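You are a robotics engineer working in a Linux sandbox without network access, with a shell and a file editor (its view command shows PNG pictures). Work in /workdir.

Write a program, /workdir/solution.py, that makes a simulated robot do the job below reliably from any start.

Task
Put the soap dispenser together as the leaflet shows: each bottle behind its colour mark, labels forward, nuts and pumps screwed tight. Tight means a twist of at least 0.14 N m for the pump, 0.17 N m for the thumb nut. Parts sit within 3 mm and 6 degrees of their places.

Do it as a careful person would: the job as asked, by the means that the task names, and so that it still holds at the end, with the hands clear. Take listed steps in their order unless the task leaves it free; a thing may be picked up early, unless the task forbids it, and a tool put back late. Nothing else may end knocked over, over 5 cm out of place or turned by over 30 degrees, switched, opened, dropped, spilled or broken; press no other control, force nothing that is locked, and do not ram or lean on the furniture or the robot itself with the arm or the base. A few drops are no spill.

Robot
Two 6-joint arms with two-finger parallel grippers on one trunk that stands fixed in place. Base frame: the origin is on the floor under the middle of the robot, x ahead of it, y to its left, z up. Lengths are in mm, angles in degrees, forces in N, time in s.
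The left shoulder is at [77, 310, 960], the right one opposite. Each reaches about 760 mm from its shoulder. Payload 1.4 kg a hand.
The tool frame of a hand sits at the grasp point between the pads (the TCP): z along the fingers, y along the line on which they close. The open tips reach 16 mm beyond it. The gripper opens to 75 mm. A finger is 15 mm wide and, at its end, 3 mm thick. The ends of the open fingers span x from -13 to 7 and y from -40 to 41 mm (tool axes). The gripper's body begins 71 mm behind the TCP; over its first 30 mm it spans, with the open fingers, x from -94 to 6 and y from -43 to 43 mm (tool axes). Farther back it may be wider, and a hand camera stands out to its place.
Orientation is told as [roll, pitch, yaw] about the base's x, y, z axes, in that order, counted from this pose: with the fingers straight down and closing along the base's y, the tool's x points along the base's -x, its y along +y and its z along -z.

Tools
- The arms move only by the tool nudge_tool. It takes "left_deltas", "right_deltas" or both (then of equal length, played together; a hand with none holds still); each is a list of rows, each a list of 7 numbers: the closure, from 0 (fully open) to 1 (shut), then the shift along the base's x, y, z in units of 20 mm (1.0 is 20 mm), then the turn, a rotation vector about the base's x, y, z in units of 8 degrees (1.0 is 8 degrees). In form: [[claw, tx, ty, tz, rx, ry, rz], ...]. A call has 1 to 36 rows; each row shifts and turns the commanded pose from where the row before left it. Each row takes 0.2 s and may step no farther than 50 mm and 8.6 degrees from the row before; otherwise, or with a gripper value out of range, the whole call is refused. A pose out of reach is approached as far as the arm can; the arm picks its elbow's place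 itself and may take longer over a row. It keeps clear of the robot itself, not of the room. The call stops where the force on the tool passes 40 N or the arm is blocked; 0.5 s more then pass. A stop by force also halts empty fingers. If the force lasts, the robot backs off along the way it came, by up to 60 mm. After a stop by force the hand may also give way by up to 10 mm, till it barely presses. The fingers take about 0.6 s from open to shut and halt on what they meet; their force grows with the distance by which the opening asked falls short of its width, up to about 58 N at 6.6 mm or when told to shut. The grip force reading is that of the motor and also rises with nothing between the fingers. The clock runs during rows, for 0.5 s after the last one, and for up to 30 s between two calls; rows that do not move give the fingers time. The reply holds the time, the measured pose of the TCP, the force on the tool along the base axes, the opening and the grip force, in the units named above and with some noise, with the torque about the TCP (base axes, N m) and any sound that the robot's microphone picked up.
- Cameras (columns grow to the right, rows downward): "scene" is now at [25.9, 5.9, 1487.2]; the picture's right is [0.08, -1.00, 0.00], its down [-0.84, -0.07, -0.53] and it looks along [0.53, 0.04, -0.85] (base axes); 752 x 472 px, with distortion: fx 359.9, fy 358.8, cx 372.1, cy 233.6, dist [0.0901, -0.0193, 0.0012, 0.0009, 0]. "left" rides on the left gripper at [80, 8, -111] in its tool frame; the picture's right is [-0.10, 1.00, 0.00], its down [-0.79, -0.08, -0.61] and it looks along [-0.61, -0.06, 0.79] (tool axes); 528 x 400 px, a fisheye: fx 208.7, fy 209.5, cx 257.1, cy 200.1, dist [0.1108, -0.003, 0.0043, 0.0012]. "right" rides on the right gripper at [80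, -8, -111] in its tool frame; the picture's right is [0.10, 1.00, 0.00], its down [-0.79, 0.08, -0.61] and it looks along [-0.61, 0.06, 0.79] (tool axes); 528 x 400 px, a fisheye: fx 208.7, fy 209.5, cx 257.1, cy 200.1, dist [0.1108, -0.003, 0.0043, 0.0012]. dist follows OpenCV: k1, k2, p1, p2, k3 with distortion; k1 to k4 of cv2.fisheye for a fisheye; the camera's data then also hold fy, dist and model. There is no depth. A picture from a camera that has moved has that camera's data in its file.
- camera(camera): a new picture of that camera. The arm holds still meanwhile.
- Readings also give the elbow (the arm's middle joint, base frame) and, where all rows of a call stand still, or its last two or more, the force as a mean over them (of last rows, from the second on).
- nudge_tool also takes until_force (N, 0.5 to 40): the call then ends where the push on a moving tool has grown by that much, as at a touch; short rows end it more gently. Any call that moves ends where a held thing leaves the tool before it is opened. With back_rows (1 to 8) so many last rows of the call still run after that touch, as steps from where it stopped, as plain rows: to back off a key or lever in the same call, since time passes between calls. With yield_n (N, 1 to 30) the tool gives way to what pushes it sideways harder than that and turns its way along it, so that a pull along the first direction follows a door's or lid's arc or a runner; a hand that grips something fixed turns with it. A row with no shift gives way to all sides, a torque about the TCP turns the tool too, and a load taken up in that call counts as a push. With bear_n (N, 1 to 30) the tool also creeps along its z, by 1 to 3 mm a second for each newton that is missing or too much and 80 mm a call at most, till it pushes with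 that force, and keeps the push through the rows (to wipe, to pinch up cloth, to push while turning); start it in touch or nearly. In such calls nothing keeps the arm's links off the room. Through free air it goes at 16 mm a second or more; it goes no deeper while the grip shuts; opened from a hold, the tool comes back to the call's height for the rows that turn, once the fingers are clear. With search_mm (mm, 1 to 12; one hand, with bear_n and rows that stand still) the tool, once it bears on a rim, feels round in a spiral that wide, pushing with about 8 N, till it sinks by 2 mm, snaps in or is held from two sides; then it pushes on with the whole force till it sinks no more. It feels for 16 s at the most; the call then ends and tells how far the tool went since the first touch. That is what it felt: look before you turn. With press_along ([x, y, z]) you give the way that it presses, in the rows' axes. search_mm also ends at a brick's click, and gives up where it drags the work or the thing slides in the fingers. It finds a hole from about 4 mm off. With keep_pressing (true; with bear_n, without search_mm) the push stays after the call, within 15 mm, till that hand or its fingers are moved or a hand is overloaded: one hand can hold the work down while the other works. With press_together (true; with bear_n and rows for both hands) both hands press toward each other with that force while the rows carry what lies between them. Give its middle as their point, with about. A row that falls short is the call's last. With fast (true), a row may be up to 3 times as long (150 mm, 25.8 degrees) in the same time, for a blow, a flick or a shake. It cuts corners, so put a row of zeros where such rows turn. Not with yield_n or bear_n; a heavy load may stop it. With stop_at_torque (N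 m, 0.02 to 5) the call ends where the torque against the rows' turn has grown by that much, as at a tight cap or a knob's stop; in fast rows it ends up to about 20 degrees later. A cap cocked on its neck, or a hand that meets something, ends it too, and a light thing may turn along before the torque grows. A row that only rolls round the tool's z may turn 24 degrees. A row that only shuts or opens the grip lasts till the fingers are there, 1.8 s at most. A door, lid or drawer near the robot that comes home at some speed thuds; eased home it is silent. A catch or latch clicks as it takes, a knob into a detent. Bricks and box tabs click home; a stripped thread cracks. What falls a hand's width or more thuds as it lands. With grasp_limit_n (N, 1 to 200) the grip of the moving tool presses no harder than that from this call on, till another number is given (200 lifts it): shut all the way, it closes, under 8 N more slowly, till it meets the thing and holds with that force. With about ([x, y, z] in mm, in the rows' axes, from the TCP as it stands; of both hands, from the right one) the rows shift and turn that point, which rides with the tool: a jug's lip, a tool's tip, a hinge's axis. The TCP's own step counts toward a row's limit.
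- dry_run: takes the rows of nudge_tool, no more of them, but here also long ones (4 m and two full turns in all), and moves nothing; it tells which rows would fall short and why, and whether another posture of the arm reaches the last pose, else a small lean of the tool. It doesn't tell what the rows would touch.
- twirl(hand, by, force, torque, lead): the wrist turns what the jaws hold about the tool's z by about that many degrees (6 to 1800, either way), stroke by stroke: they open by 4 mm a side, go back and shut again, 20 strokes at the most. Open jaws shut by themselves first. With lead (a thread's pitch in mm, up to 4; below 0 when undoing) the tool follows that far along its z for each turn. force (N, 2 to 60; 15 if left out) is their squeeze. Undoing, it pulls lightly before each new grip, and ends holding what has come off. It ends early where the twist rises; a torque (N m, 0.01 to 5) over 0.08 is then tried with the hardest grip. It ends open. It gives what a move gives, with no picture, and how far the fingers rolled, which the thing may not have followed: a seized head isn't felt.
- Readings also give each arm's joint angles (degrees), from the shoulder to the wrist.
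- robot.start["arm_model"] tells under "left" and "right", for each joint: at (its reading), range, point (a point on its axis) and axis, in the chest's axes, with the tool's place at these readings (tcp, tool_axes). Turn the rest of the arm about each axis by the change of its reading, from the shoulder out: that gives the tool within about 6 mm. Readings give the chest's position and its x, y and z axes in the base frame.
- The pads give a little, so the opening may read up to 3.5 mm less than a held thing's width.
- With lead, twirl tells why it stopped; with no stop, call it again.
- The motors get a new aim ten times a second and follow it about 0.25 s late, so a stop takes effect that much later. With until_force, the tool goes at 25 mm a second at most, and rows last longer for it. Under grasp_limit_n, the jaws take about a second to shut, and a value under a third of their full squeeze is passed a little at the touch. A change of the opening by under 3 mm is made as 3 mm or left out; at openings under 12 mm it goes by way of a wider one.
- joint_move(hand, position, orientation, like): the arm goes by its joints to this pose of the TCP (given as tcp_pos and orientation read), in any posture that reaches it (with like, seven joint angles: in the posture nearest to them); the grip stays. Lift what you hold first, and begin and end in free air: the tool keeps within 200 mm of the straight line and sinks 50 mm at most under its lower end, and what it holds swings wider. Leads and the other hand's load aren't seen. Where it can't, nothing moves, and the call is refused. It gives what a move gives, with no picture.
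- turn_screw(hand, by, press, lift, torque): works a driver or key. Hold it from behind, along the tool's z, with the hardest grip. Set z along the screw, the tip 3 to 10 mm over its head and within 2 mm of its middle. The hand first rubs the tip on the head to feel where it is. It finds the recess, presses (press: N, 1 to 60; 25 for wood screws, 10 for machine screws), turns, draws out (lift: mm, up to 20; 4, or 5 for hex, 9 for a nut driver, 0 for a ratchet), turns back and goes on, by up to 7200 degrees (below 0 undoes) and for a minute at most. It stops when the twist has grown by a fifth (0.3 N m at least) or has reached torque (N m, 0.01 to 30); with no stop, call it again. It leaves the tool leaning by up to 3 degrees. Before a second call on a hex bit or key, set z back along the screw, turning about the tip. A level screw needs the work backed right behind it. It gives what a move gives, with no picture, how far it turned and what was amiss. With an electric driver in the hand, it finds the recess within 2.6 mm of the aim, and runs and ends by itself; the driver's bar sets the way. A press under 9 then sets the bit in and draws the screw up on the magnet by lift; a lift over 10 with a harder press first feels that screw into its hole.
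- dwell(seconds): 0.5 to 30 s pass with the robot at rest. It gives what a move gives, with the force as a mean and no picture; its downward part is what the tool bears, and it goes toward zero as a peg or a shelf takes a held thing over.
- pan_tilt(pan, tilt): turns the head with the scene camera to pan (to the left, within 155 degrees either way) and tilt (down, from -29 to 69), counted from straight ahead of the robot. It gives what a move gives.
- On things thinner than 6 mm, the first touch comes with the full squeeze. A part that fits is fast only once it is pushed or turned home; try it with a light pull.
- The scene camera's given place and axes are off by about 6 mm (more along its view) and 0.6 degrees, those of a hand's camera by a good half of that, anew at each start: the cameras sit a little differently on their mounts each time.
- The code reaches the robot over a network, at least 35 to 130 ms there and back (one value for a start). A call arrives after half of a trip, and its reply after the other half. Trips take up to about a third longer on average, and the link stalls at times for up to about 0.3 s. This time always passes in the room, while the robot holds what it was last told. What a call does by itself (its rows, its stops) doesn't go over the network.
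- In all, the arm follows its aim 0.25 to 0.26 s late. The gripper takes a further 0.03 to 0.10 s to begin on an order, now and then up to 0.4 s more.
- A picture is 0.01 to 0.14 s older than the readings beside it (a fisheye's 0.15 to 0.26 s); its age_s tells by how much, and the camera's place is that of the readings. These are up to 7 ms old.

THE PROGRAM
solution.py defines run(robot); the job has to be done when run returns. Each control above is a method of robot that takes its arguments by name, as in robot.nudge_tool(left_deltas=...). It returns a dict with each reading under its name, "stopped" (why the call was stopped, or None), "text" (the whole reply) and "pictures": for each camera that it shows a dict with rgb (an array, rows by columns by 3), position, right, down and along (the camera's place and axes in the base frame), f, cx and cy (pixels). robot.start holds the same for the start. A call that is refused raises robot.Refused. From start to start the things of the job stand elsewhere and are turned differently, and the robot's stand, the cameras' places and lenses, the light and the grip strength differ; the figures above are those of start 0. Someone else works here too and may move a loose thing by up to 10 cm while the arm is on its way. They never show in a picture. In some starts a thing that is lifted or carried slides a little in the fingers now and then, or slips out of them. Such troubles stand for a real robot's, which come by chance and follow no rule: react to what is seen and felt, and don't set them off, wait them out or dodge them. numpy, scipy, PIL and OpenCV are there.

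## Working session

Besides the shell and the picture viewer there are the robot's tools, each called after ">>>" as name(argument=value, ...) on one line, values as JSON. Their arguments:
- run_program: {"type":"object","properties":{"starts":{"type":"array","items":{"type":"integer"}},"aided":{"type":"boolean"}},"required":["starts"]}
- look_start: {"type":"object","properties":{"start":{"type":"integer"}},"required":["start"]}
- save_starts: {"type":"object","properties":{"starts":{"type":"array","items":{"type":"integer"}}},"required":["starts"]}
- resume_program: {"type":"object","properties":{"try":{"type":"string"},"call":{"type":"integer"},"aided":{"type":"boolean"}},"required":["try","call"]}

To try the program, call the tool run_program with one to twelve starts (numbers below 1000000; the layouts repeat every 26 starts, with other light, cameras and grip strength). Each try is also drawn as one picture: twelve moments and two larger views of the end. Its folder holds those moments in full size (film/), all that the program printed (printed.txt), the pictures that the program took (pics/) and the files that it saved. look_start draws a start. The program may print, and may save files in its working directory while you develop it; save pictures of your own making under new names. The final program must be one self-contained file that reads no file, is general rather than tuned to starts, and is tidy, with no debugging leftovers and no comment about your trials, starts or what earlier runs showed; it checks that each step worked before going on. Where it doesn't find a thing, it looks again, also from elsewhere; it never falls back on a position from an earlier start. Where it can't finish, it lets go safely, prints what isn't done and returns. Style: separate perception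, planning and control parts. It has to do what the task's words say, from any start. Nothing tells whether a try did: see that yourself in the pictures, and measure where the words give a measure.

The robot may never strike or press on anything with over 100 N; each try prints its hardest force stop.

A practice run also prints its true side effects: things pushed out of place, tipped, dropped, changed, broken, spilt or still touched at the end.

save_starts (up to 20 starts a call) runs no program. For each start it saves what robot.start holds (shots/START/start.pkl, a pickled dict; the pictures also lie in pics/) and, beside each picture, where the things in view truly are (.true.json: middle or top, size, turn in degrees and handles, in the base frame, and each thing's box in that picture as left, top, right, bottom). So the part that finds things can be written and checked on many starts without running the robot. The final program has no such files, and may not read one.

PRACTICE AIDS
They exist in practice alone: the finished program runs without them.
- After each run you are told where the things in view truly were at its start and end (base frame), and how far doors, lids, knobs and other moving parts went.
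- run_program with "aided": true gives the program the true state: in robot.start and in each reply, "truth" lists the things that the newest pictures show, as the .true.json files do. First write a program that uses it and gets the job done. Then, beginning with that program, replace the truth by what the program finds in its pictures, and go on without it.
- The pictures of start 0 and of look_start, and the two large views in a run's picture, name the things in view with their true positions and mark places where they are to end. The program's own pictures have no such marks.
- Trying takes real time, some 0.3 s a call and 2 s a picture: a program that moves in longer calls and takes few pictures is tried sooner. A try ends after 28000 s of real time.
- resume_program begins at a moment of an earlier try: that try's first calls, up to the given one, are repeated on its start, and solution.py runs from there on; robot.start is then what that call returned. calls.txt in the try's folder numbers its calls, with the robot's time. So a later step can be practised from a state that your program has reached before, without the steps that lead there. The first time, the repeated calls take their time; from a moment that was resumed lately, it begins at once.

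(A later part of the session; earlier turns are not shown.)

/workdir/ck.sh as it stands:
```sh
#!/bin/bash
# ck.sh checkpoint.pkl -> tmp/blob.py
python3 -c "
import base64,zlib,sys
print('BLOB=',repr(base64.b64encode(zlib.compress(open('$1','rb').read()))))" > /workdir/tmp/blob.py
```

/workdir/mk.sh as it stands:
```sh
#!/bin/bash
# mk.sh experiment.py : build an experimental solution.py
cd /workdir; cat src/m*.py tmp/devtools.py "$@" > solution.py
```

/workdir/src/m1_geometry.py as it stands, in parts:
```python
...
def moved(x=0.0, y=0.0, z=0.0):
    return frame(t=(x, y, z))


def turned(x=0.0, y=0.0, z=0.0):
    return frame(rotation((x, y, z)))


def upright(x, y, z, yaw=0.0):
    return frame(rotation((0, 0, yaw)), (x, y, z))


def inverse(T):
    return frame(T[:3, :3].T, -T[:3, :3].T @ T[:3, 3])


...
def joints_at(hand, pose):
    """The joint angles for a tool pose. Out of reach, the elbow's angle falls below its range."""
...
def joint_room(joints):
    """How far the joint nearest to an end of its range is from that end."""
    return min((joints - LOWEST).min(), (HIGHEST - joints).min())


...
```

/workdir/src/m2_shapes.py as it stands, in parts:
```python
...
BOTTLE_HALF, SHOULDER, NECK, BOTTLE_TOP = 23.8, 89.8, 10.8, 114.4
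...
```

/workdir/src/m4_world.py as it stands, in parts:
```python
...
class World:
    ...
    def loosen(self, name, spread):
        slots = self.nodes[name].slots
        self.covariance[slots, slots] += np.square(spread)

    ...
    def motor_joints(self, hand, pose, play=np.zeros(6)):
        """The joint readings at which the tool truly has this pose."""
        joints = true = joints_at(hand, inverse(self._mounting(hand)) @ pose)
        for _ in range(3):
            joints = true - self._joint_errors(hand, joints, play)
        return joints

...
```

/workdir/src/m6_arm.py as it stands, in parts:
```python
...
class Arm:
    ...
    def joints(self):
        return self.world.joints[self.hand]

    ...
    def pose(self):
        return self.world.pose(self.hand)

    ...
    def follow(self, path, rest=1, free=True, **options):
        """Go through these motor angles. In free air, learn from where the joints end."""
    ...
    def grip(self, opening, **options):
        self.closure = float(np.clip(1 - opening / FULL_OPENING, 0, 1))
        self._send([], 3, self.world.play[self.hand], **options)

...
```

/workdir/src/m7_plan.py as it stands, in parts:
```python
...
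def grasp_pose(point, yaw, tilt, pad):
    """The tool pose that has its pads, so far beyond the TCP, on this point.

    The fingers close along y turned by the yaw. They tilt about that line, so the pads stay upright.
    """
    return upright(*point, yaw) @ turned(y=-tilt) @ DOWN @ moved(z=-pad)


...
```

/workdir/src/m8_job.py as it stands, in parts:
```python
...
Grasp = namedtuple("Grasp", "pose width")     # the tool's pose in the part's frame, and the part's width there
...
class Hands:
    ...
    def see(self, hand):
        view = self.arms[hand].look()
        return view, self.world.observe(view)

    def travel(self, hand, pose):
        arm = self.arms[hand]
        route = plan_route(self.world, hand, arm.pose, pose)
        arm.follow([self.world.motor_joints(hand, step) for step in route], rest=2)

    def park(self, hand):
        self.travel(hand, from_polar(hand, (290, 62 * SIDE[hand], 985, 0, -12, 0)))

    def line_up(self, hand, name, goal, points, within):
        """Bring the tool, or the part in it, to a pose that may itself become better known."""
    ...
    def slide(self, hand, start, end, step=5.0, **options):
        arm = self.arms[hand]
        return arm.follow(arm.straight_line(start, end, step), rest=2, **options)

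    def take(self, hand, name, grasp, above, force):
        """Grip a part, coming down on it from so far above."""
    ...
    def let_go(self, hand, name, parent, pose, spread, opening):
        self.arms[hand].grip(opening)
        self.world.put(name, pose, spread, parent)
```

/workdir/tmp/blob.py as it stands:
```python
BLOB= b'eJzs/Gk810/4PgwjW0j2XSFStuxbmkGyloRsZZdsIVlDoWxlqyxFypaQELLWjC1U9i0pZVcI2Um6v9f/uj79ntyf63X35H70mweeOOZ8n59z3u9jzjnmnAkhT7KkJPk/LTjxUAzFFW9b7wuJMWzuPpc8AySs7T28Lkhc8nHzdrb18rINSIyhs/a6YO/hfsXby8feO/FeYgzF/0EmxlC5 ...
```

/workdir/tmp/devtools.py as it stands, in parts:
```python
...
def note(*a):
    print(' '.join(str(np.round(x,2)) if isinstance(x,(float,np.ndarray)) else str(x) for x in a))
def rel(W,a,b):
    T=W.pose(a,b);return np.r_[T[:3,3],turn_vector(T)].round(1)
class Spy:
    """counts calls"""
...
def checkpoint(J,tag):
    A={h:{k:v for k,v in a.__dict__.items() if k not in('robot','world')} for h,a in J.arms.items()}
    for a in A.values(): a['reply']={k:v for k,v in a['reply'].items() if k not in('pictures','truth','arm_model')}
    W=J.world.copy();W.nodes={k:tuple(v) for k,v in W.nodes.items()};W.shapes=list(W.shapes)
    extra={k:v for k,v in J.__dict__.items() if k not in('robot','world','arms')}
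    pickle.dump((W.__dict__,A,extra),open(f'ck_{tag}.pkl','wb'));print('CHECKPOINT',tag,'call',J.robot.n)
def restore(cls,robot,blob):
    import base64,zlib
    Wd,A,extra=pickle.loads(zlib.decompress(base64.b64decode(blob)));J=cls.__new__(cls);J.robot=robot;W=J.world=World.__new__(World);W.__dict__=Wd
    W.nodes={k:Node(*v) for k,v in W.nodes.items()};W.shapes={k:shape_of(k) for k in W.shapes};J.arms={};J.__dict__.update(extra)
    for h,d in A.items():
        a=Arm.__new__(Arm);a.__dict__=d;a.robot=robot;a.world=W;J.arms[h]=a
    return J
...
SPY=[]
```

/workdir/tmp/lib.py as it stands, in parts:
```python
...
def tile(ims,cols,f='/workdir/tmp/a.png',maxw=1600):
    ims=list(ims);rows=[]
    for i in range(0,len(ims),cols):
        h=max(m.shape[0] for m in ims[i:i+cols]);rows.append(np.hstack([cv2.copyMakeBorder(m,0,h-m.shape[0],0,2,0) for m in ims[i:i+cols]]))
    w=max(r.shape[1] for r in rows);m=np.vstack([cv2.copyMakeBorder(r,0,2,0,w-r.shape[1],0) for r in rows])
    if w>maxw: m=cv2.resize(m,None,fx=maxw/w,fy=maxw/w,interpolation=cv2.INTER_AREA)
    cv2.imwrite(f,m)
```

View /workdir/runs/015_start3/film.png

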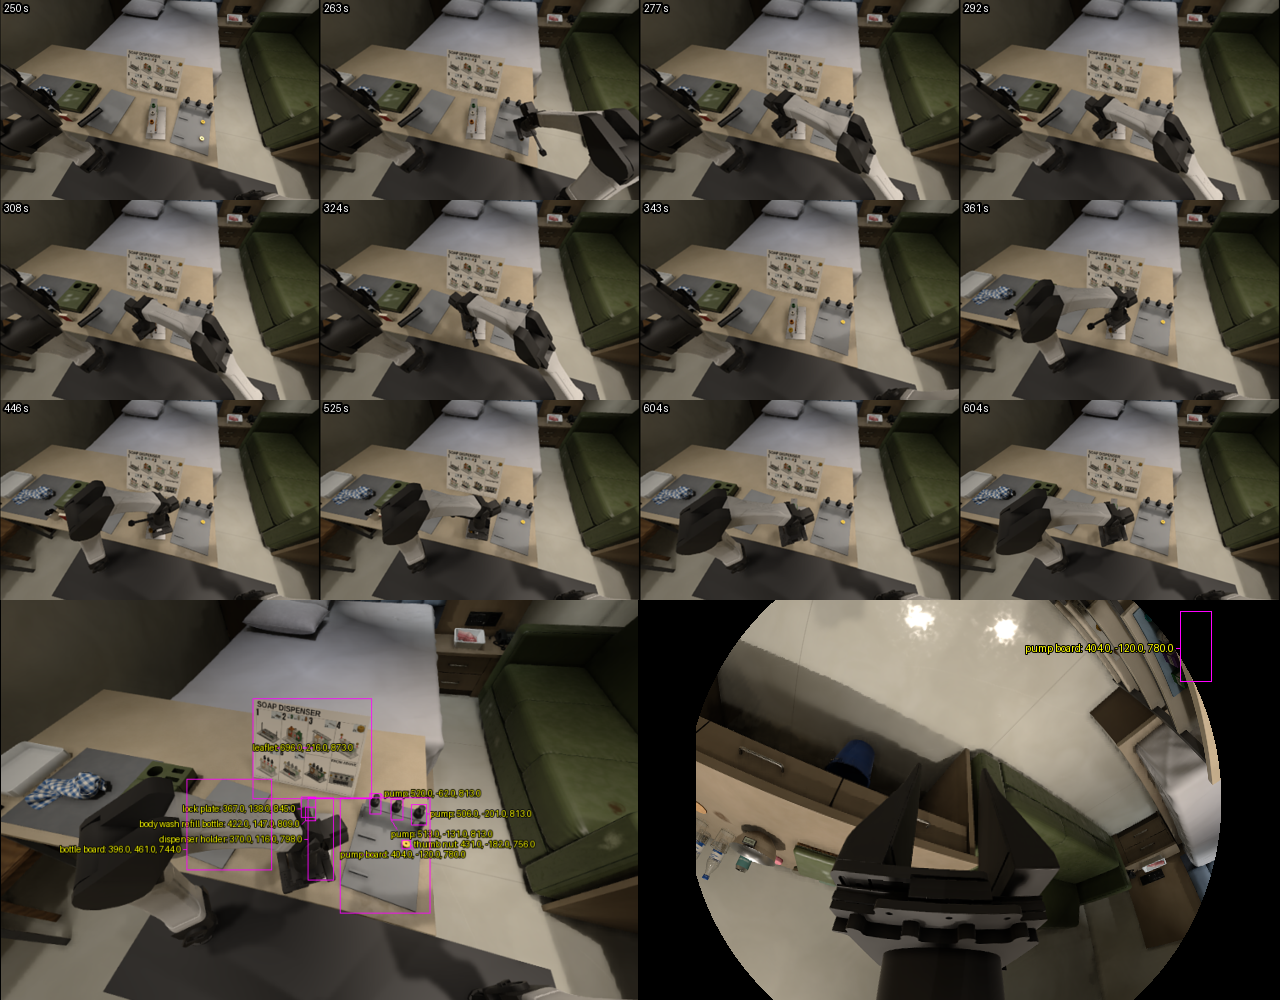

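```bash
cd /workdir; ./ck.sh runs/015_start3/ck_twirl.pkl; cat > tmp/e13.py <<'EOF'
def run(robot):
    robot=Spy(robot);robot.n=171;J=restore(Hands,robot,BLOB);W=J.world;SPY[:]=robot,W
    L=J.arms['left'];name='nut 1'
    g=grasp_pose((0,0,11.5),0,0,9)
    goal=lambda a,z=0:moved(z=z)@W.pose(name)@turned(z=a)@g
    def arc(a,b,step=7,z=0,**k):
        n=max(1,int(np.ceil(abs(b-a)/step)))
        return L.follow([W.motor_joints('left',goal(a+(b-a)*(i+1)/n,z)) for i in range(n)],rest=2,**k)
    def lag(): return joints_at('left',L.command)[5]-L.joints[5]
    def st(*a): note(*a,(inverse(goal(0))@L.pose)[:3,3].round(1),'lag',lag(),'tq',L.reply['left_wrist_torque'],'F',L.reply['left_mean force'],L.opening,L.reply.get('sound',''))
    a=0
    for i in range(12):
        arc(a,90);st('back')
        L.grip(0,grasp_limit_n=10);st('grip')
        arc(90,0,free=False);st('mid')
        arc(0,-90,free=False);a=-90;st('end');l=abs(lag())
        L.grip(42)
        W.loosen(name,(.1,.1,1,0,0,0));J.see('left');note('seen',i,rel(W,name,'holder'))
        if l>1.1: break
    arc(a,60);checkpoint(J,'seated');L.grip(0,grasp_limit_n=60);st('grip')
    for a in range(60,20,-1):
        arc(a,a-1,free=False);st(a,L.joints[5])
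    print(L.reply.keys())
EOF
./mk.sh tmp/blob.py tmp/e13.py
```

```text
(no output)
```

>>> resume_program(try="015_start3", call=171, aided=true)

```text
start 3: the program ran to its end; ended at 435 s after 48 calls; force stops 0; side effects: disp nut0 is still touched; picture: runs/016_start3/film.png
truly, at the start (base frame, mm): dispenser holder middle [370.0, 115.0, 798.0], turned 10.0 degrees; shampoo refill bottle middle [492.0, 391.0, 806.0], turned -98.0 degrees; conditioner refill bottle middle [463.0, 507.0, 806.0], turned -98.0 degrees; body wash refill bottle middle [388.0, 406.0, 806.0], turned -98.0 degrees; lock plate middle [375.0, -52.0, 763.0], turned -6.0 degrees; drip pan middle [302.0, 558.0, 757.0], turned -25.0 degrees; pump middle [520.0, -62.0, 813.0], turned -96.0 degrees; pump middle [513.0, -131.0, 813.0], turned -96.0 degrees; pump middle [506.0, -201.0, 813.0], turned -96.0 degrees; thumb nut middle [319.0, -176.0, 756.0], turned 133.0 degrees; thumb nut middle [431.0, -182.0, 756.0], turned -138.0 degrees; bottle board middle [396.0, 461.0, 744.0], turned -98.0 degrees; note block middle [258.0, 685.0, 780.0], turned -86.0 degrees; steel cup middle [258.0, 780.0, 777.0], turned -90.0 degrees; green caddy middle [435.0, 730.0, 772.0], turned -90.0 degrees; pump board middle [404.0, -120.0, 780.0], turned -96.0 degrees
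truly, at the end (base frame, mm): dispenser holder middle [370.0, 116.0, 798.0], turned 10.0 degrees; shampoo refill bottle middle [311.0, 129.0, 809.0], turned 10.0 degrees; conditioner refill bottle middle [367.0, 138.0, 809.0], turned 10.0 degrees; body wash refill bottle middle [422.0, 147.0, 809.0], turned 9.0 degrees; lock plate middle [367.0, 137.0, 845.0], turned 9.0 degrees; pump middle [520.0, -62.0, 813.0], turned -96.0 degrees; pump middle [513.0, -131.0, 813.0], turned -96.0 degrees; pump middle [506.0, -201.0, 813.0], turned -96.0 degrees; thumb nut middle [260.0, 119.0, 859.0], turned -120.0 degrees; thumb nut middle [431.0, -182.0, 756.0], turned -138.0 degrees; pump board middle [404.0, -120.0, 780.0], turned -96.0 degrees; bottle board middle [396.0, 461.0, 744.0], turned -98.0 degrees; leaflet middle [696.0, 216.0, 873.0], turned -92.0 degrees
02, 0.21] 23.4 
43 37.96 [ 0.6 -0.7  0.5] lag -1.07 tq [-0.09, 0.18, 0.07] F [-1.92, 1.95, 0.05] 23.4 
42 37.2 [ 0.6 -0.6  0.5] lag -1.19 tq [0.0, 0.11, 0.05] F [-2.27, 1.87, 0.09] 23.4 
41 36.13 [ 0.5 -0.6  0.5] lag -1.01 tq [-0.15, -0.07, 0.07] F [-4.09, 2.79, -0.24] 23.4 
40 35.38 [ 0.6 -0.6  0.5] lag -1.14 tq [-0.06, 0.07, 0.09] F [-2.92, 2.59, 0.05] 23.4 
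39 34.63 [ 0.6 -0.5  0.5] lag -1.27 tq [-0.04, 0.1, 0.08] F [-2.87, 2.17, -0.13] 23.4 
38 33.88 [ 0.6 -0.5  0.5] lag -1.39 tq [0.07, 0.13, 0.11] F [-2.64, 1.84, -0.26] 23.4 
37 32.71 [ 0.7 -0.3  0.5] lag -1.1 tq [0.11, 0.15, 0.07] F [-2.58, 1.03, 0.08] 23.4 
36 31.99 [ 0.6 -0.4  0.5] lag -1.26 tq [0.04, 0.13, 0.04] F [-2.68, 2.04, 0.28] 23.4 
35 30.9 [ 0.6 -0.4  0.5] lag -1.05 tq [-0.02, 0.04, 0.05] F [-3.48, 1.91, -0.14] 23.4 
34 30.11 [ 0.6 -0.4  0.6] lag -1.13 tq [0.01, 0.06, 0.05] F [-2.86, 1.94, 0.3] 23.4 
33 29.16 [ 0.5 -0.2  0.6] lag -1.06 tq [0.02, -0.1, 0.09] F [-3.83, 1.88, 0.06] 23.4 
32 28.44 [ 0.5 -0.4  0.7] lag -1.21 tq [-0.03, 0.04, 0.08] F [-2.78, 1.92, -0.3] 23.4 
31 27.77 [ 0.6 -0.3  0.6] lag -1.42 tq [0.01, 0.07, 0.07] F [-2.77, 2.11, -0.03] 23.4 
30 26.68 [ 0.6 -0.5  0.6] lag -1.2 tq [-0.08, 0.0, 0.07] F [-3.13, 2.42, -0.06] 23.4 
29 25.65 [ 0.6 -0.4  0.6] lag -1.04 tq [-0.09, -0.06, 0.07] F [-4.03, 2.38, 0.08] 23.4 
28 24.86 [ 0.4 -0.4  0.6] lag -1.12 tq [-0.01, 0.06, 0.07] F [-2.36, 1.61, 0.21] 23.4 
27 24.12 [ 0.6 -0.3  0.6] lag -1.25 tq [0.03, 0.1, 0.06] F [-2.69, 1.74, -0.1] 23.4 
26 23.36 [ 0.5 -0.2  0.6] lag -1.36 tq [0.07, 0.12, 0.04] F [-2.11, 1.41, 0.13] 23.4 
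25 22.61 [ 0.6 -0.2  0.6] lag -1.47 tq [0.03, 0.01, 0.05] F [-2.5, 1.6, 0.16] 23.4 
24 21.69 [ 0.5 -0.1  0.6] lag -1.43 tq [-0.03, 0.01, 0.03] F [-3.03, 1.59, 0.32] 23.4 
23 20.58 [ 1.1 -0.1  0.7] lag -1.18 tq [0.03, 0.03, 0.06] F [-2.74, 1.81, 0.3] 23.4 
22 19.82 [ 1.  -0.1  0.7] lag -1.29 tq [0.03, 0.08, 0.1] F [-2.7, 2.12, 0.02] 23.4 
21 19.06 [1.1 0.2 0.7] lag -1.4 tq [0.02, -0.08, 0.07] F [-4.16, 1.95, 0.21] 23.4 
dict_keys(['stopped', 'text', 'time_s', 'left_tcp_pos', 'left_orientation', 'left_force', 'left_mean force', 'left_wrist_torque', 'left_gripper_width', 'left_grasp_force', 'left_joint angles', 'left_elbow', 'right_tcp_pos', 'right_orientation', 'right_force', 'right_mean force', 'right_wrist_torque', 'right_gripper_width', 'right_grasp_force', 'right_joint angles', 'right_elbow', "left joints allow a turn about the tool's z of", 'chest position', 'chest axes', 'head pan, tilt', 'truth', 'pictures'])
```

```bash
cd /workdir; cat runs/016_start3/printed.txt | cut -c1-200
```

```text
back [ 1.8 -0.3 -0.9] lag 0.82 tq [-0.03, 0.04, -0.03] F [2.82, -1.62, 0.04] 42.6 
grip [ 0.3  0.1 -0.6] lag 0.42 tq [0.05, 0.07, 0.02] F [2.2, -1.88, 0.13] 24.3 
mid [-0.3 -0.1 -0.6] lag -1.05 tq [0.07, -0.11, 0.08] F [-1.76, 2.25, -0.13] 24.0 
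end [-0.1  0.3 -0.5] lag -1.63 tq [-0.11, -0.08, 0.05] F [2.82, -1.06, 0.03] 24.0 
seen 0 [-107.9   22.1  112.     0.     0.   -51.5]
CHECKPOINT seated call 178
grip [ 0.9 -0.6  0.5] lag 0.42 tq [0.06, 0.05, -0.08] F [1.85, -2.02, 0.46] 23.4 
60 53.37 [ 0.7 -1.8  0.5] lag -1.26 tq [0.03, 0.0, 0.02] F [-2.55, 0.98, 0.04] 23.4 
59 52.5 [ 0.8 -1.6  0.5] lag -1.3 tq [-0.02, -0.01, 0.08] F [-3.58, 1.92, -0.3] 23.4 
58 51.29 [ 0.9 -1.   0.4] lag -0.99 tq [0.0, -0.1, 0.07] F [-4.14, 1.78, 0.36] 23.4 
57 50.1 [ 0.8 -0.9  0.3] lag -0.71 tq [-0.1, -0.14, 0.07] F [-4.5, 2.2, 0.1] 23.4 
56 49.52 [ 1.  -0.4  0.4] lag -1.03 tq [0.01, -0.06, 0.06] F [-4.0, 1.41, 0.21] 23.4 
55 48.74 [ 1.  -0.5  0.4] lag -1.15 tq [0.16, -0.03, 0.06] F [-3.21, 0.95, 0.03] 23.4 
54 47.9 [ 1.  -0.2  0.4] lag -1.21 tq [0.16, 0.0, 0.07] F [-3.37, 0.34, -0.25] 23.4 
53 46.93 [ 0.9 -0.3  0.4] lag -1.14 tq [0.03, -0.1, 0.08] F [-4.27, 1.07, 0.24] 23.4 
52 46.19 [ 0.8 -0.5  0.4] lag -1.3 tq [-0.03, 0.0, 0.08] F [-2.77, 1.35, 0.24] 23.4 
51 45.2 [ 0.8 -0.2  0.4] lag -1.2 tq [0.05, -0.09, 0.04] F [-3.91, 1.14, -0.28] 23.4 
50 44.43 [ 0.7 -0.3  0.4] lag -1.32 tq [0.02, 0.06, 0.07] F [-3.23, 1.02, -0.49] 23.4 
49 43.32 [ 0.7 -0.7  0.4] lag -1.11 tq [-0.02, 0.03, 0.09] F [-2.72, 1.38, 0.06] 23.4 
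48 42.37 [ 0.7 -0.2  0.4] lag -1.05 tq [0.06, -0.05, 0.03] F [-3.99, 1.45, -0.02] 23.4 
47 41.65 [ 0.6 -0.6  0.4] lag -1.21 tq [0.06, 0.1, 0.06] F [-2.26, 0.69, 0.1] 23.4 
46 40.94 [ 0.7 -0.5  0.5] lag -1.39 tq [0.1, 0.09, 0.07] F [-2.92, 0.98, -0.28] 23.4 
45 39.78 [ 0.5 -0.7  0.5] lag -1.12 tq [-0.02, 0.15, 0.08] F [-2.07, 1.91, 0.3] 23.4 
44 38.76 [ 0.6 -0.8  0.6] lag -0.99 tq [-0.3, -0.01, 0.06] F [-3.82, 3.02, 0.21] 23.4 
43 37.96 [ 0.6 -0.7  0.5] lag -1.07 tq [-0.09, 0.18, 0.07] F [-1.92, 1.95, 0.05] 23.4 
42 37.2 [ 0.6 -0.6  0.5] lag -1.19 tq [0.0, 0.11, 0.05] F [-2.27, 1.87, 0.09] 23.4 
41 36.13 [ 0.5 -0.6  0.5] lag -1.01 tq [-0.15, -0.07, 0.07] F [-4.09, 2.79, -0.24] 23.4 
40 35.38 [ 0.6 -0.6  0.5] lag -1.14 tq [-0.06, 0.07, 0.09] F [-2.92, 2.59, 0.05] 23.4 
39 34.63 [ 0.6 -0.5  0.5] lag -1.27 tq [-0.04, 0.1, 0.08] F [-2.87, 2.17, -0.13] 23.4 
38 33.88 [ 0.6 -0.5  0.5] lag -1.39 tq [0.07, 0.13, 0.11] F [-2.64, 1.84, -0.26] 23.4 
37 32.71 [ 0.7 -0.3  0.5] lag -1.1 tq [0.11, 0.15, 0.07] F [-2.58, 1.03, 0.08] 23.4 
36 31.99 [ 0.6 -0.4  0.5] lag -1.26 tq [0.04, 0.13, 0.04] F [-2.68, 2.04, 0.28] 23.4 
35 30.9 [ 0.6 -0.4  0.5] lag -1.05 tq [-0.02, 0.04, 0.05] F [-3.48, 1.91, -0.14] 23.4 
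34 30.11 [ 0.6 -0.4  0.6] lag -1.13 tq [0.01, 0.06, 0.05] F [-2.86, 1.94, 0.3] 23.4 
33 29.16 [ 0.5 -0.2  0.6] lag -1.06 tq [0.02, -0.1, 0.09] F [-3.83, 1.88, 0.06] 23.4 
32 28.44 [ 0.5 -0.4  0.7] lag -1.21 tq [-0.03, 0.04, 0.08] F [-2.78, 1.92, -0.3] 23.4 
31 27.77 [ 0.6 -0.3  0.6] lag -1.42 tq [0.01, 0.07, 0.07] F [-2.77, 2.11, -0.03] 23.4 
30 26.68 [ 0.6 -0.5  0.6] lag -1.2 tq [-0.08, 0.0, 0.07] F [-3.13, 2.42, -0.06] 23.4 
29 25.65 [ 0.6 -0.4  0.6] lag -1.04 tq [-0.09, -0.06, 0.07] F [-4.03, 2.38, 0.08] 23.4 
28 24.86 [ 0.4 -0.4  0.6] lag -1.12 tq [-0.01, 0.06, 0.07] F [-2.36, 1.61, 0.21] 23.4 
27 24.12 [ 0.6 -0.3  0.6] lag -1.25 tq [0.03, 0.1, 0.06] F [-2.69, 1.74, -0.1] 23.4 
26 23.36 [ 0.5 -0.2  0.6] lag -1.36 tq [0.07, 0.12, 0.04] F [-2.11, 1.41, 0.13] 23.4 
25 22.61 [ 0.6 -0.2  0.6] lag -1.47 tq [0.03, 0.01, 0.05] F [-2.5, 1.6, 0.16] 23.4 
24 21.69 [ 0.5 -0.1  0.6] lag -1.43 tq [-0.03, 0.01, 0.03] F [-3.03, 1.59, 0.32] 23.4 
23 20.58 [ 1.1 -0.1  0.7] lag -1.18 tq [0.03, 0.03, 0.06] F [-2.74, 1.81, 0.3] 23.4 
22 19.82 [ 1.  -0.1  0.7] lag -1.29 tq [0.03, 0.08, 0.1] F [-2.7, 2.12, 0.02] 23.4 
21 19.06 [1.1 0.2 0.7] lag -1.4 tq [0.02, -0.08, 0.07] F [-4.16, 1.95, 0.21] 23.4 
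dict_keys(['stopped', 'text', 'time_s', 'left_tcp_pos', 'left_orientation', 'left_force', 'left_mean force', 'left_wrist_torque', 'left_gripper_width', 'left_grasp_force', 'left_joint angles', 'left_e
```

```bash
cd /workdir; cat > tmp/e13.py <<'EOF'
def run(robot):
    robot=Spy(robot);robot.n=171;J=restore(Hands,robot,BLOB);W=J.world;SPY[:]=robot,W
    L=J.arms['left'];name='nut 1'
    g=grasp_pose((0,0,11.5),0,0,9)
    goal=lambda a,z=0:moved(z=z)@W.pose(name)@turned(z=a)@g
    def arc(a,b,step=7,z=0,**k):
        n=max(1,int(np.ceil(abs(b-a)/step)))
        return L.follow([W.motor_joints('left',goal(a+(b-a)*(i+1)/n,z)) for i in range(n)],rest=2,**k)
    def lag(): return joints_at('left',L.command)[5]-L.joints[5]
    def st(*a): note(*a,'lag',lag(),'tq',L.reply['left_wrist_torque'][2],'F',(L.pose[:3,:3].T@L.reply['left_mean force']).round(1),L.opening,[(k,v) for k,v in L.reply.items() if 'sound' in k or 'hear' in k or 'micro' in k] or '')
    a=0;log=[]
    for i in range(14):
        arc(a,90)
        L.grip(0,grasp_limit_n=10)
        for a in (45,0,-45,-90):
            arc(a+45,a,free=False);l=abs(lag());log.append(l)
            if l>2.3: break
        st('end',np.array(log[-4:]),a)
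        L.grip(42)
        W.loosen(name,(.1,.1,1,0,0,0));J.see('left');note('seen',i,rel(W,name,'holder')[:3])
        if l>2.3: break
    arc(a,60);checkpoint(J,'seated');L.grip(0,grasp_limit_n=60);st('grip')
    for a in range(60,-20,-2):
        arc(a,a-2,free=False);st(a,L.joints[5])
    print(L.reply['text'][-700:])
EOF
./mk.sh tmp/blob.py tmp/e13.py
```

```text
(no output)
```

>>> resume_program(try="015_start3", call=171, aided=true)

```text
start 3: the program ran to its end; ended at 649 s after 135 calls; force stops 0; side effects: disp nut0 is still touched; picture: runs/017_start3/film.png
truly, at the start (base frame, mm): dispenser holder middle [370.0, 115.0, 798.0], turned 10.0 degrees; shampoo refill bottle middle [492.0, 391.0, 806.0], turned -98.0 degrees; conditioner refill bottle middle [463.0, 507.0, 806.0], turned -98.0 degrees; body wash refill bottle middle [388.0, 406.0, 806.0], turned -98.0 degrees; lock plate middle [375.0, -52.0, 763.0], turned -6.0 degrees; drip pan middle [302.0, 558.0, 757.0], turned -25.0 degrees; pump middle [520.0, -62.0, 813.0], turned -96.0 degrees; pump middle [513.0, -131.0, 813.0], turned -96.0 degrees; pump middle [506.0, -201.0, 813.0], turned -96.0 degrees; thumb nut middle [319.0, -176.0, 756.0], turned 133.0 degrees; thumb nut middle [431.0, -182.0, 756.0], turned -138.0 degrees; bottle board middle [396.0, 461.0, 744.0], turned -98.0 degrees; note block middle [258.0, 685.0, 780.0], turned -86.0 degrees; steel cup middle [258.0, 780.0, 777.0], turned -90.0 degrees; green caddy middle [435.0, 730.0, 772.0], turned -90.0 degrees; pump board middle [404.0, -120.0, 780.0], turned -96.0 degrees
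truly, at the end (base frame, mm): dispenser holder middle [370.0, 116.0, 798.0], turned 9.0 degrees; shampoo refill bottle middle [311.0, 129.0, 809.0], turned 10.0 degrees; conditioner refill bottle middle [367.0, 138.0, 809.0], turned 10.0 degrees; lock plate middle [367.0, 137.0, 845.0], turned 9.0 degrees; drip pan middle [302.0, 558.0, 757.0], turned -25.0 degrees; pump middle [520.0, -62.0, 813.0], turned -96.0 degrees; pump middle [513.0, -131.0, 813.0], turned -96.0 degrees; pump middle [506.0, -201.0, 813.0], turned -96.0 degrees; thumb nut middle [260.0, 119.0, 854.0], turned -147.0 degrees; thumb nut middle [431.0, -182.0, 756.0], turned -138.0 degrees; pump board middle [404.0, -120.0, 780.0], turned -96.0 degrees; bottle board middle [396.0, 461.0, 744.0], turned -98.0 degrees; leaflet middle [696.0, 216.0, 873.0], turned -92.0 degrees
 0.0 F [1.3 3.  3.6] 22.7 
52 45.06 lag -1.04 tq 0.0 F [2.5 2.5 3.5] 22.4 
50 44.05 lag -1.82 tq 0.08 F [1.9 3.  4.9] 22.1 
48 42.58 lag -2.13 tq 0.18 F [2.3 2.8 4.4] 22.1 
46 40.73 lag -2.06 tq 0.19 F [2.6 3.1 3.6] 22.1 
44 39.18 lag -2.27 tq 0.24 F [2.9 2.9 3.3] 22.1 
42 37.58 lag -2.43 tq 0.23 F [3.2 2.9 3.6] 22.1 
40 35.8 lag -2.42 tq 0.26 F [3.2 3.1 3.4] 22.1 
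38 34.52 lag -2.9 tq 0.32 F [3.2 2.9 3.3] 22.1 
36 32.68 lag -2.81 tq 0.37 F [3.4 3.1 3.8] 22.1 
34 31.4 lag -3.28 tq 0.39 F [2.9 2.8 3.6] 22.1 
32 29.92 lag -3.55 tq 0.43 F [3.  3.2 3.8] 22.1 
30 28.21 lag -3.57 tq 0.43 F [3.2 2.  4. ] 22.1 
28 26.75 lag -3.85 tq 0.51 F [3.1 3.1 3.7] 22.1 
26 25.08 lag -3.93 tq 0.51 F [3.1 2.3 4.8] 22.1 
24 23.52 lag -4.1 tq 0.54 F [2.2 2.6 4.8] 22.1 
22 22.26 lag -4.57 tq 0.54 F [2.2 2.5 5. ] 22.1 
20 20.47 lag -4.51 tq 0.62 F [4.3 3.  4.3] 22.1 
18 19.14 lag -4.91 tq 0.66 F [3.  2.4 4.8] 22.1 
16 17.51 lag -5.01 tq 0.64 F [3.  2.3 4.2] 22.1 
14 15.94 lag -5.16 tq 0.71 F [2.6 1.7 4.8] 22.1 
12 14.41 lag -5.36 tq 0.77 F [3.3 2.1 5. ] 22.1 
10 12.77 lag -5.44 tq 0.76 F [3.6 3.2 4.5] 22.1 
8 11.32 lag -5.71 tq 0.8 F [2.7 2.2 4.1] 22.1 
6 9.73 lag -5.85 tq 0.81 F [3.3 1.5 3.8] 22.4 
4 8.17 lag -6.01 tq 0.86 F [3.1 2.8 4.1] 22.4 
2 6.16 lag -5.72 tq 0.81 F [3.3 1.8 4.5] 22.4 
0 4.21 lag -5.49 tq 0.77 F [3.3 2.8 4.4] 22.7 
-2 2.54 lag -5.54 tq 0.79 F [3.1 1.8 4.1] 23.0 
-4 0.63 lag -5.36 tq 0.74 F [3.3 1.3 3.8] 23.0 
-6 -1.5 lag -4.95 tq 0.63 F [-3.5  1.3  1. ] 23.0 
-8 -3.41 lag -4.76 tq 0.66 F [-3.7  1.4  0.7] 23.4 
-10 -5.56 lag -4.33 tq 0.6 F [-4.3  1.1  0.9] 23.4 
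-12 -7.58 lag -4.04 tq 0.57 F [-4.7  2.1  1.6] 23.4 
-14 -9.32 lag -4.03 tq 0.53 F [-5.1  1.8  1.7] 23.4 
-16 -11.88 lag -3.2 tq 0.25 F [-3.8  1.8 -0.1] 23.4 
-18 -15.54 lag -1.27 tq 0.04 F [-3.2  1.2 -0. ] 22.7 
st_torque: [0.09, 0.0, 0.04]
left_gripper_width: 22.7
left_grasp_force: 55.2
left_joint angles: [44.0, 14.5, 0.0, 114.2, 51.1, 87.4, -15.5]
left_elbow: [121.9, 240.0, 1216.0]
right_tcp_pos: [192.1, -555.9, 992.4]
right_orientation: [0.3, -12.3, -60.7]
right_force: [-0.8, -0.3, -0.1]
right_mean force: [0.27, 0.27, -0.14]
right_wrist_torque: [-0.02, 0.03, 0.01]
right_gripper_width: 40.3
right_grasp_force: 0.0
right_joint angles: [-62.8, 1.7, 0.0, 99.2, 66.8, 89.3, -2.0]
right_elbow: [73.0, -325.0, 1224.0]
left joints allow a turn about the tool's z of: [100.0, -140.0]
chest position: [-0.1, 0.0, 959.9]
chest axes: [[1.0, 0.0, 0.0], [0.0, 1.0, 0.0], [0.0, 0.0, 1.0]]
head pan, tilt: [13.1, 53.5]
```

```bash
cd /workdir; head -55 runs/017_start3/printed.txt | cut -c1-200
```

```text
end [1.25 1.1  1.3  1.5 ] -90 lag -1.5 tq 0.06 F [-0.1  2.6 -0.2] 24.0 
seen 0 [-108.    22.1  112.2]
end [1.35 1.03 1.42 1.72] -90 lag -1.72 tq 0.09 F [ 0.3  2.7 -0.2] 24.3 
seen 1 [-107.9   22.1  111.5]
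end [1.36 1.31 1.33 1.58] -90 lag -1.58 tq 0.02 F [-0.5  2.  -0.6] 23.0 
seen 2 [-108.    22.1  111.1]
end [1.39 1.14 1.34 1.45] -90 lag -1.45 tq 0.05 F [-0.5  2.7 -0.4] 23.0 
seen 3 [-108.    22.1  110.7]
end [1.38 1.23 1.14 1.87] -90 lag -1.87 tq 0.06 F [ 0.2  2.5 -0. ] 23.0 
seen 4 [-107.9   22.1  110.1]
end [1.42 1.22 1.37 1.57] -90 lag -1.57 tq 0.07 F [ 0.6  2.4 -0. ] 23.0 
seen 5 [-107.9   22.1  109.6]
end [1.6  1.26 1.3  1.38] -90 lag -1.38 tq 0.05 F [ 0.8  3.5 -0.3] 23.0 
seen 6 [-107.9   22.1  109.3]
end [1.62 1.23 1.27 1.95] -90 lag -1.95 tq 0.05 F [-0.2  2.7 -0.3] 23.0 
seen 7 [-107.8   22.1  108.6]
end [1.47 1.42 1.74 1.93] -90 lag -1.93 tq 0.04 F [ 0.1  2.1 -0.3] 23.0 
seen 8 [-107.8   22.1  108.2]
end [1.61 1.31 1.52 1.82] -90 lag -1.82 tq 0.02 F [0.3 2.6 0.1] 23.0 
seen 9 [-107.7   22.1  107.6]
end [1.89 1.38 1.79 2.08] -90 lag -2.08 tq 0.05 F [0.9 3.  0.3] 23.0 
seen 10 [-107.7   22.1  107.4]
end [1.38 1.79 2.08 2.33] 45 lag -2.33 tq 0.15 F [4.  1.8 3.1] 23.0 
seen 11 [-107.7   22.2  107.2]
CHECKPOINT seated call 265
grip lag 0.15 tq -0.1 F [-2.5 -3.1  0.2] 23.4 
60 53.09 lag -1.86 tq 0.15 F [1.4 2.5 2.9] 23.4 
58 51.25 lag -1.84 tq 0.16 F [2.1 4.2 3.6] 23.0 
56 48.72 lag -1.11 tq 0.06 F [2.5 3.4 3.4] 23.0 
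54 47.3 lag -1.49 tq 0.0 F [1.3 3.  3.6] 22.7 
52 45.06 lag -1.04 tq 0.0 F [2.5 2.5 3.5] 22.4 
50 44.05 lag -1.82 tq 0.08 F [1.9 3.  4.9] 22.1 
48 42.58 lag -2.13 tq 0.18 F [2.3 2.8 4.4] 22.1 
46 40.73 lag -2.06 tq 0.19 F [2.6 3.1 3.6] 22.1 
44 39.18 lag -2.27 tq 0.24 F [2.9 2.9 3.3] 22.1 
42 37.58 lag -2.43 tq 0.23 F [3.2 2.9 3.6] 22.1 
40 35.8 lag -2.42 tq 0.26 F [3.2 3.1 3.4] 22.1 
38 34.52 lag -2.9 tq 0.32 F [3.2 2.9 3.3] 22.1 
36 32.68 lag -2.81 tq 0.37 F [3.4 3.1 3.8] 22.1 
34 31.4 lag -3.28 tq 0.39 F [2.9 2.8 3.6] 22.1 
32 29.92 lag -3.55 tq 0.43 F [3.  3.2 3.8] 22.1 
30 28.21 lag -3.57 tq 0.43 F [3.2 2.  4. ] 22.1 
28 26.75 lag -3.85 tq 0.51 F [3.1 3.1 3.7] 22.1 
26 25.08 lag -3.93 tq 0.51 F [3.1 2.3 4.8] 22.1 
24 23.52 lag -4.1 tq 0.54 F [2.2 2.6 4.8] 22.1 
22 22.26 lag -4.57 tq 0.54 F [2.2 2.5 5. ] 22.1 
20 20.47 lag -4.51 tq 0.62 F [4.3 3.  4.3] 22.1 
18 19.14 lag -4.91 tq 0.66 F [3.  2.4 4.8] 22.1 
16 17.51 lag -5.01 tq 0.64 F [3.  2.3 4.2] 22.1 
14 15.94 lag -5.16 tq 0.71 F [2.6 1.7 4.8] 22.1 
12 14.41 lag -5.36 tq 0.77 F [3.3 2.1 5. ] 22.1 
10 12.77 lag -5.44 tq 0.76 F [3.6 3.2 4.5] 22.1 
8 11.32 lag -5.71 tq 0.8 F [2.7 2.2 4.1] 22.1 
6 9.73 lag -5.85 tq 0.81 F [3.3 1.5 3.8] 22.4 
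4 8.17 lag -6.01 tq 0.86 F [3.1 2.8 4.1] 22.4 
```

```bash
cd /workdir; ./ck.sh runs/014_start3/ck_nut.pkl; cat > tmp/e14.py <<'EOF'
def run(robot):
    robot=Spy(robot);robot.n=161;J=restore(Hands,robot,BLOB);W=J.world;SPY[:]=robot,W
    R=J.arms['right']
    name=min([n for n in W.shapes if n[:5]=='pump ' and n!='pump board'],key=lambda n:W.pose(n)[1,3]);note(name,rel(W,name,None))
    neck=lambda:(W.pose('white bottle')@moved(z=BOTTLE_TOP))[:3,3]
    p=neck();az=np.degrees(np.arctan2(p[1]+300,p[0]-60))
    g=Grasp(grasp_pose((0,0,13),90,25,10),29.6)
    J.take('right',name,g,25,30)
    J.slide('right',R.pose,moved(z=75)@R.pose);W.loosen(name,(1,.3,1,.5,2,1));J.see('right');note('in hand',rel(W,name,'right'),inverse(g.pose)[:3,3],R.reply['right_force'])
    goal=lambda z,a=0:upright(*(neck()+(0,0,z)),az-90+40+a)
    J.travel('right',goal(80)@W.pose('right',name));W.loosen(name,(1,.3,1,.5,1,1));J.see('right')
    J.line_up('right',name,lambda:goal(68),np.array([[0,0,-60.],[0,0,0]]),2.5)
    note('hover',rel(W,name,'white bottle'))
    G=W.pose('right',name);J.slide('right',goal(68)@G,goal(8)@G,6,free=False);J.see('right');note('down',rel(W,name,'white bottle'))
    J.line_up('right',name,lambda:goal(4),np.array([[0,0,0.]]),1)
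    note('hover',rel(W,name,'white bottle'));checkpoint(J,'pump_hover')
    G=W.pose('right',name);z0=4
    def st(*a): note(*a,rel(W,name,'white bottle'),'F',np.round(R.reply['right_mean force'],1),'tq',R.reply['right_wrist_torque'][2])
    for z in (0,-4,-8,-12,-16,-20):
        J.slide('right',goal(z0)@G,goal(z)@G,2,free=False);z0=z;st('down',z)
    J.see('right');st('seen')
    for a in range(0,-80,-20):
        J.slide('right',goal(z0,a)@G,goal(z0,a-20)@G,12,free=False);st('turn',a)
    W.loosen(name,(1,.3,1,.5,2,1));J.see('right');st('seen')
    J.slide('right',goal(z0,-80)@G,R.pose,2,free=False)
    J.let_go('right',name,'holder',W.pose(name,'holder'),(1,1,3,2,2,3),46)
    J.see('right');st('placed')
    J.slide('right',R.pose,moved(z=50)@R.pose,10);J.see('right');st('placed')
    J.park('right');checkpoint(J,'pump')
EOF
./mk.sh tmp/blob.py tmp/e14.py
```

```text
(no output)
```

>>> resume_program(try="014_start3", call=161, aided=true)

```text
start 3: the program crashed; ended at 370 s after 12 calls; force stops 0; side effects: disp pump2 is still touched; picture: runs/018_start3/film.png
truly, at the start (base frame, mm): dispenser holder middle [370.0, 115.0, 798.0], turned 10.0 degrees; shampoo refill bottle middle [492.0, 391.0, 806.0], turned -98.0 degrees; conditioner refill bottle middle [463.0, 507.0, 806.0], turned -98.0 degrees; body wash refill bottle middle [388.0, 406.0, 806.0], turned -98.0 degrees; lock plate middle [375.0, -52.0, 763.0], turned -6.0 degrees; drip pan middle [302.0, 558.0, 757.0], turned -25.0 degrees; pump middle [520.0, -62.0, 813.0], turned -96.0 degrees; pump middle [513.0, -131.0, 813.0], turned -96.0 degrees; pump middle [506.0, -201.0, 813.0], turned -96.0 degrees; thumb nut middle [319.0, -176.0, 756.0], turned 133.0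 degrees; thumb nut middle [431.0, -182.0, 756.0], turned -138.0 degrees; bottle board middle [396.0, 461.0, 744.0], turned -98.0 degrees; note block middle [258.0, 685.0, 780.0], turned -86.0 degrees; steel cup middle [258.0, 780.0, 777.0], turned -90.0 degrees; green caddy middle [435.0, 730.0, 772.0], turned -90.0 degrees; pump board middle [404.0, -120.0, 780.0], turned -96.0 degrees
truly, at the end (base frame, mm): dispenser holder middle [370.0, 116.0, 798.0], turned 10.0 degrees; shampoo refill bottle middle [311.0, 129.0, 809.0], turned 10.0 degrees; conditioner refill bottle middle [367.0, 138.0, 809.0], turned 10.0 degrees; body wash refill bottle middle [422.0, 147.0, 809.0], turned 9.0 degrees; lock plate middle [367.0, 137.0, 845.0], turned 9.0 degrees; drip pan middle [302.0, 558.0, 757.0], turned -25.0 degrees; pump middle [520.0, -62.0, 813.0], turned -96.0 degrees; pump middle [513.0, -131.0, 813.0], turned -96.0 degrees; pump middle [504.0, -202.0, 885.0], turned -96.0 degrees; thumb nut middle [260.0, 119.0, 860.0], turned 98.0 degrees; thumb nut middle [431.0, -182.0, 756.0], turned -138.0 degrees; pump board middle [404.0, -120.0, 780.0], turned -96.0 degrees; note block middle [258.0, 685.0, 780.0], turned -86.0 degrees; steel cup middle [258.0, 780.0, 777.0], turned -90.0 degrees; bottle board middle [396.0, 461.0, 744.0], turned -98.0 degrees; green caddy middle [435.0, 730.0, 772.0], turned -90.0 degrees
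pump 3 [ 511.  -201.1  821.     0.     0.   -95. ]
line up right 2 1.07
at grasp [ 0.4  -0.59 -0.95]
gripped 29.1 [ 2.51 -0.99  0.59]
in hand [   3.5   -0.3   20.3  114.2 -113.8  -24.8] [ 5.49  0.   21.78] [-0.7, 0.1, -2.4]
Traceback (most recent call last):
  File "solution.py", line 1169, in run
    J.travel('right',goal(80)@W.pose('right',name));W.loosen(name,(1,.3,1,.5,1,1));J.see('right')
    ~~~~~~~~^^^^^^^^^^^^^^^^^^^^^^^^^^^^^^^^^^^^^^^
  File "solution.py", line 1045, in travel
    route = plan_route(self.world, hand, arm.pose, pose)
  File "solution.py", line 1018, in plan_route
    raise Trouble(f"no clear way for the {hand} arm")
<run_path>.Trouble: no clear way for the right arm
```

```bash
cd /workdir; ls runs/018_start3/
```

```text
calls.txt
film
film.png
o_164.jpg
o_168.jpg
o_171.jpg
o_173.jpg
pics
printed.txt
solution.py
```

```bash
cd /workdir; cat > tmp/r1.py <<'EOF'
from lib import *
for z in (870,950,990):
  print('z',z)
  for tilt in (0,10,20,30,40,50):
    row=[]
    for d in range(400,681,20):
        ok=[a for a in range(-180,180,5) if joint_room(joints_at('right',grasp_pose((60+d,-300,z),a,tilt,10)))>3]
        row.append('%4d'%(len(ok)*5)+('*' if 0 in ok else ' '))
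    print(' tilt %2d'%tilt,''.join(row))
print(list(range(400,681,20)))
EOF
cd tmp; python3 r1.py
```

```text
z 870
 tilt  0  245* 245* 245* 210  110   60   10    0    0    0    0    0    0    0    0 
 tilt 10  235* 235* 235* 235* 235* 185*   0    0    0    0    0    0    0    0    0 
 tilt 20  225* 225* 225* 225* 205* 175* 135*  65*   0    0    0    0    0    0    0 
 tilt 30  215* 215* 215* 205* 185* 175* 155* 125*  95*  65*   0    0    0    0    0 
 tilt 40  195* 195* 195* 185* 175* 175* 155* 145* 125* 105*  85*  65*   0    0    0 
 tilt 50  185* 185* 185* 175* 175* 165* 155* 145* 135* 125* 115*  95*  85*  55*  15*
z 950
 tilt  0  190  110   60    0    0    0    0    0    0    0    0    0    0    0    0 
 tilt 10  235* 215* 165*  95*   0    0    0    0    0    0    0    0    0    0    0 
 tilt 20  195* 185* 175* 155* 135*  85*   0    0    0    0    0    0    0    0    0 
 tilt 30  185* 175* 165* 155* 145* 135* 105*  75*  25*   0    0    0    0    0    0 
 tilt 40  175* 175* 165* 165* 155* 145* 135* 115*  95*  75*  45*   0    0    0    0 
 tilt 50  165* 165* 165* 155* 155* 145* 145* 135* 115* 105*  95*  75*  55*   0    0 
z 990
 tilt  0    0    0    0    0    0    0    0    0    0    0    0    0    0    0    0 
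 tilt 10  135*  75*   0    0    0    0    0    0    0    0    0    0    0    0    0 
 tilt 20  155* 145* 125* 105*  75*   0    0    0    0    0    0    0    0    0    0 
 tilt 30  155* 155* 145* 135* 125* 105*  75*   0    0    0    0    0    0    0    0 
 tilt 40  155* 155* 155* 145* 135* 125* 115*  95*  75*  45*   0    0    0    0    0 
 tilt 50  155* 155* 155* 145* 145* 135* 125* 115* 105*  95*  75*  55*   5*   0    0 
[400, 420, 440, 460, 480, 500, 520, 540, 560, 580, 600, 620, 640, 660, 680]
```

```bash
cd /workdir; sed -i "s/white bottle/orange bottle/g; s/90,25,10/90,30,10/" tmp/e14.py; ./mk.sh tmp/blob.py tmp/e14.py
```

```text
(no output)
```

>>> resume_program(try="014_start3", call=161, aided=true)

```text
start 3: the program ran to its end; ended at 437 s after 47 calls; force stops 0; side effects: none; picture: runs/019_start3/film.png
truly, at the start (base frame, mm): dispenser holder middle [370.0, 115.0, 798.0], turned 10.0 degrees; shampoo refill bottle middle [492.0, 391.0, 806.0], turned -98.0 degrees; conditioner refill bottle middle [463.0, 507.0, 806.0], turned -98.0 degrees; body wash refill bottle middle [388.0, 406.0, 806.0], turned -98.0 degrees; lock plate middle [375.0, -52.0, 763.0], turned -6.0 degrees; drip pan middle [302.0, 558.0, 757.0], turned -25.0 degrees; pump middle [520.0, -62.0, 813.0], turned -96.0 degrees; pump middle [513.0, -131.0, 813.0], turned -96.0 degrees; pump middle [506.0, -201.0, 813.0], turned -96.0 degrees; thumb nut middle [319.0, -176.0, 756.0], turned 133.0 degrees; thumb nut middle [431.0, -182.0, 756.0], turned -138.0 degrees; bottle board middle [396.0, 461.0, 744.0], turned -98.0 degrees; note block middle [258.0, 685.0, 780.0], turned -86.0 degrees; steel cup middle [258.0, 780.0, 777.0], turned -90.0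 degrees; green caddy middle [435.0, 730.0, 772.0], turned -90.0 degrees; pump board middle [404.0, -120.0, 780.0], turned -96.0 degrees
truly, at the end (base frame, mm): dispenser holder middle [370.0, 116.0, 798.0], turned 10.0 degrees; shampoo refill bottle middle [312.0, 128.0, 809.0], turned 9.0 degrees; conditioner refill bottle middle [367.0, 138.0, 809.0], turned 10.0 degrees; body wash refill bottle middle [422.0, 147.0, 809.0], turned 9.0 degrees; lock plate middle [367.0, 137.0, 845.0], turned 9.0 degrees; drip pan middle [302.0, 558.0, 757.0], turned -25.0 degrees; pump middle [520.0, -62.0, 813.0], turned -96.0 degrees; pump middle [513.0, -131.0, 813.0], turned -96.0 degrees; pump middle [307.0, 126.0, 848.0], turned -69.0 degrees; thumb nut middle [260.0, 119.0, 860.0], turned 98.0 degrees; thumb nut middle [431.0, -182.0, 756.0], turned -138.0 degrees; note block middle [258.0, 685.0, 780.0], turned -86.0 degrees; steel cup middle [258.0, 780.0, 777.0], turned -90.0 degrees; bottle board middle [396.0, 461.0, 744.0], turned -98.0 degrees; green caddy middle [435.0, 730.0, 772.0], turned -90.0 degrees
pump 3 [ 511.  -201.1  821.     0.     0.   -95. ]
line up right 0 1.53
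at grasp [-0.73 -0.46 -0.67]
gripped 29.1 [-0.76 -0.45 -0.53]
in hand [   7.6   -0.2   21.1  111.9 -110.2  -29.2] [ 6.5  -0.   21.26] [-0.5, -0.5, -2.7]
line up pump 3 1 3.04
line up pump 3 1 1.48
hover [ -0.7   1.3 184.    0.1  -0.1   0.1]
down [ -1.5  -0.3 124.3  -0.    0.    0.3]
line up pump 3 4 1.8
line up pump 3 3 0.69
hover [ -0.2  -0.7 117.9   0.1  -0.    0.5]
CHECKPOINT pump_hover call 189
down 0 [ -1.3  -0.8 111.6  -0.4   0.5   0.5] F [-0.8 -1.2  0.5] tq 0.08
down -4 [ -0.2   0.7 111.6  -0.1   0.2   0.4] F [0.2 0.  1.6] tq 0.08
down -8 [ -0.5   0.  105.8  -0.2   0.2   0.3] F [0.5 0.2 1.4] tq 0.07
down -12 [ -0.6  -0.1 104.8  -0.2   0.2   0.3] F [1.1 1.  4.7] tq 0.03
down -16 [ -0.6   0.2 104.6  -0.1   0.2   0.2] F [1.7 0.4 6.4] tq 0.05
down -20 [ -0.4   1.  104.2   0.    0.2   0. ] F [1.1 0.3 9.1] tq 0.02
seen [  0.3   0.1 104.5  -0.    0.2  -0.2] F [1.1 0.3 9.1] tq 0.02
turn 0 [  0.3  -0.7 103.6   0.5  -0.1 -19.6] F [2.5 1.7 4.5] tq 0.09
turn -20 [  0.8  -0.9 103.5   0.4  -0.1 -39.3] F [1.6 2.4 4.1] tq 0.08
turn -40 [  1.3  -0.1 103.8   0.6  -0.2 -59. ] F [-3.2 -6.4  2.9] tq 0.09
turn -60 [  0.7  -0.  103.7   0.7  -0.4 -78.8] F [-2.9 -6.6  2.4] tq 0.1
seen [  0.8  -0.1 103.8   1.1  -0.6 -79.4] F [-2.9 -6.6  2.4] tq 0.1
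placed [  0.9  -0.3 103.6   1.3  -0.7 -79.3] F [0.2 0.1 0.2] tq 0.01
placed [  0.9  -0.4 103.6   0.6  -0.4 -78.8] F [-0.  -0.6 -2.2] tq 0.05
CHECKPOINT pump call 208
```

```bash
cd /workdir; ls runs/019_start3/
```

```text
calls.txt
ck_pump.pkl
ck_pump_hover.pkl
film
film.png
o_164.jpg
o_166.jpg
o_169.jpg
o_171.jpg
o_173.jpg
o_175.jpg
o_177.jpg
o_179.jpg
o_185.jpg
o_189.jpg
o_196.jpg
o_201.jpg
o_204.jpg
o_206.jpg
pics
printed.txt
solution.py
```

```bash
cd /workdir/tmp; python3 -c "
from lib import *
tile([cv2.imread('../runs/019_start3/o_%d.jpg'%i)[150:700,200:860] for i in (171,179,189,196,204,206)],3)"
```

```text
(no output)
```

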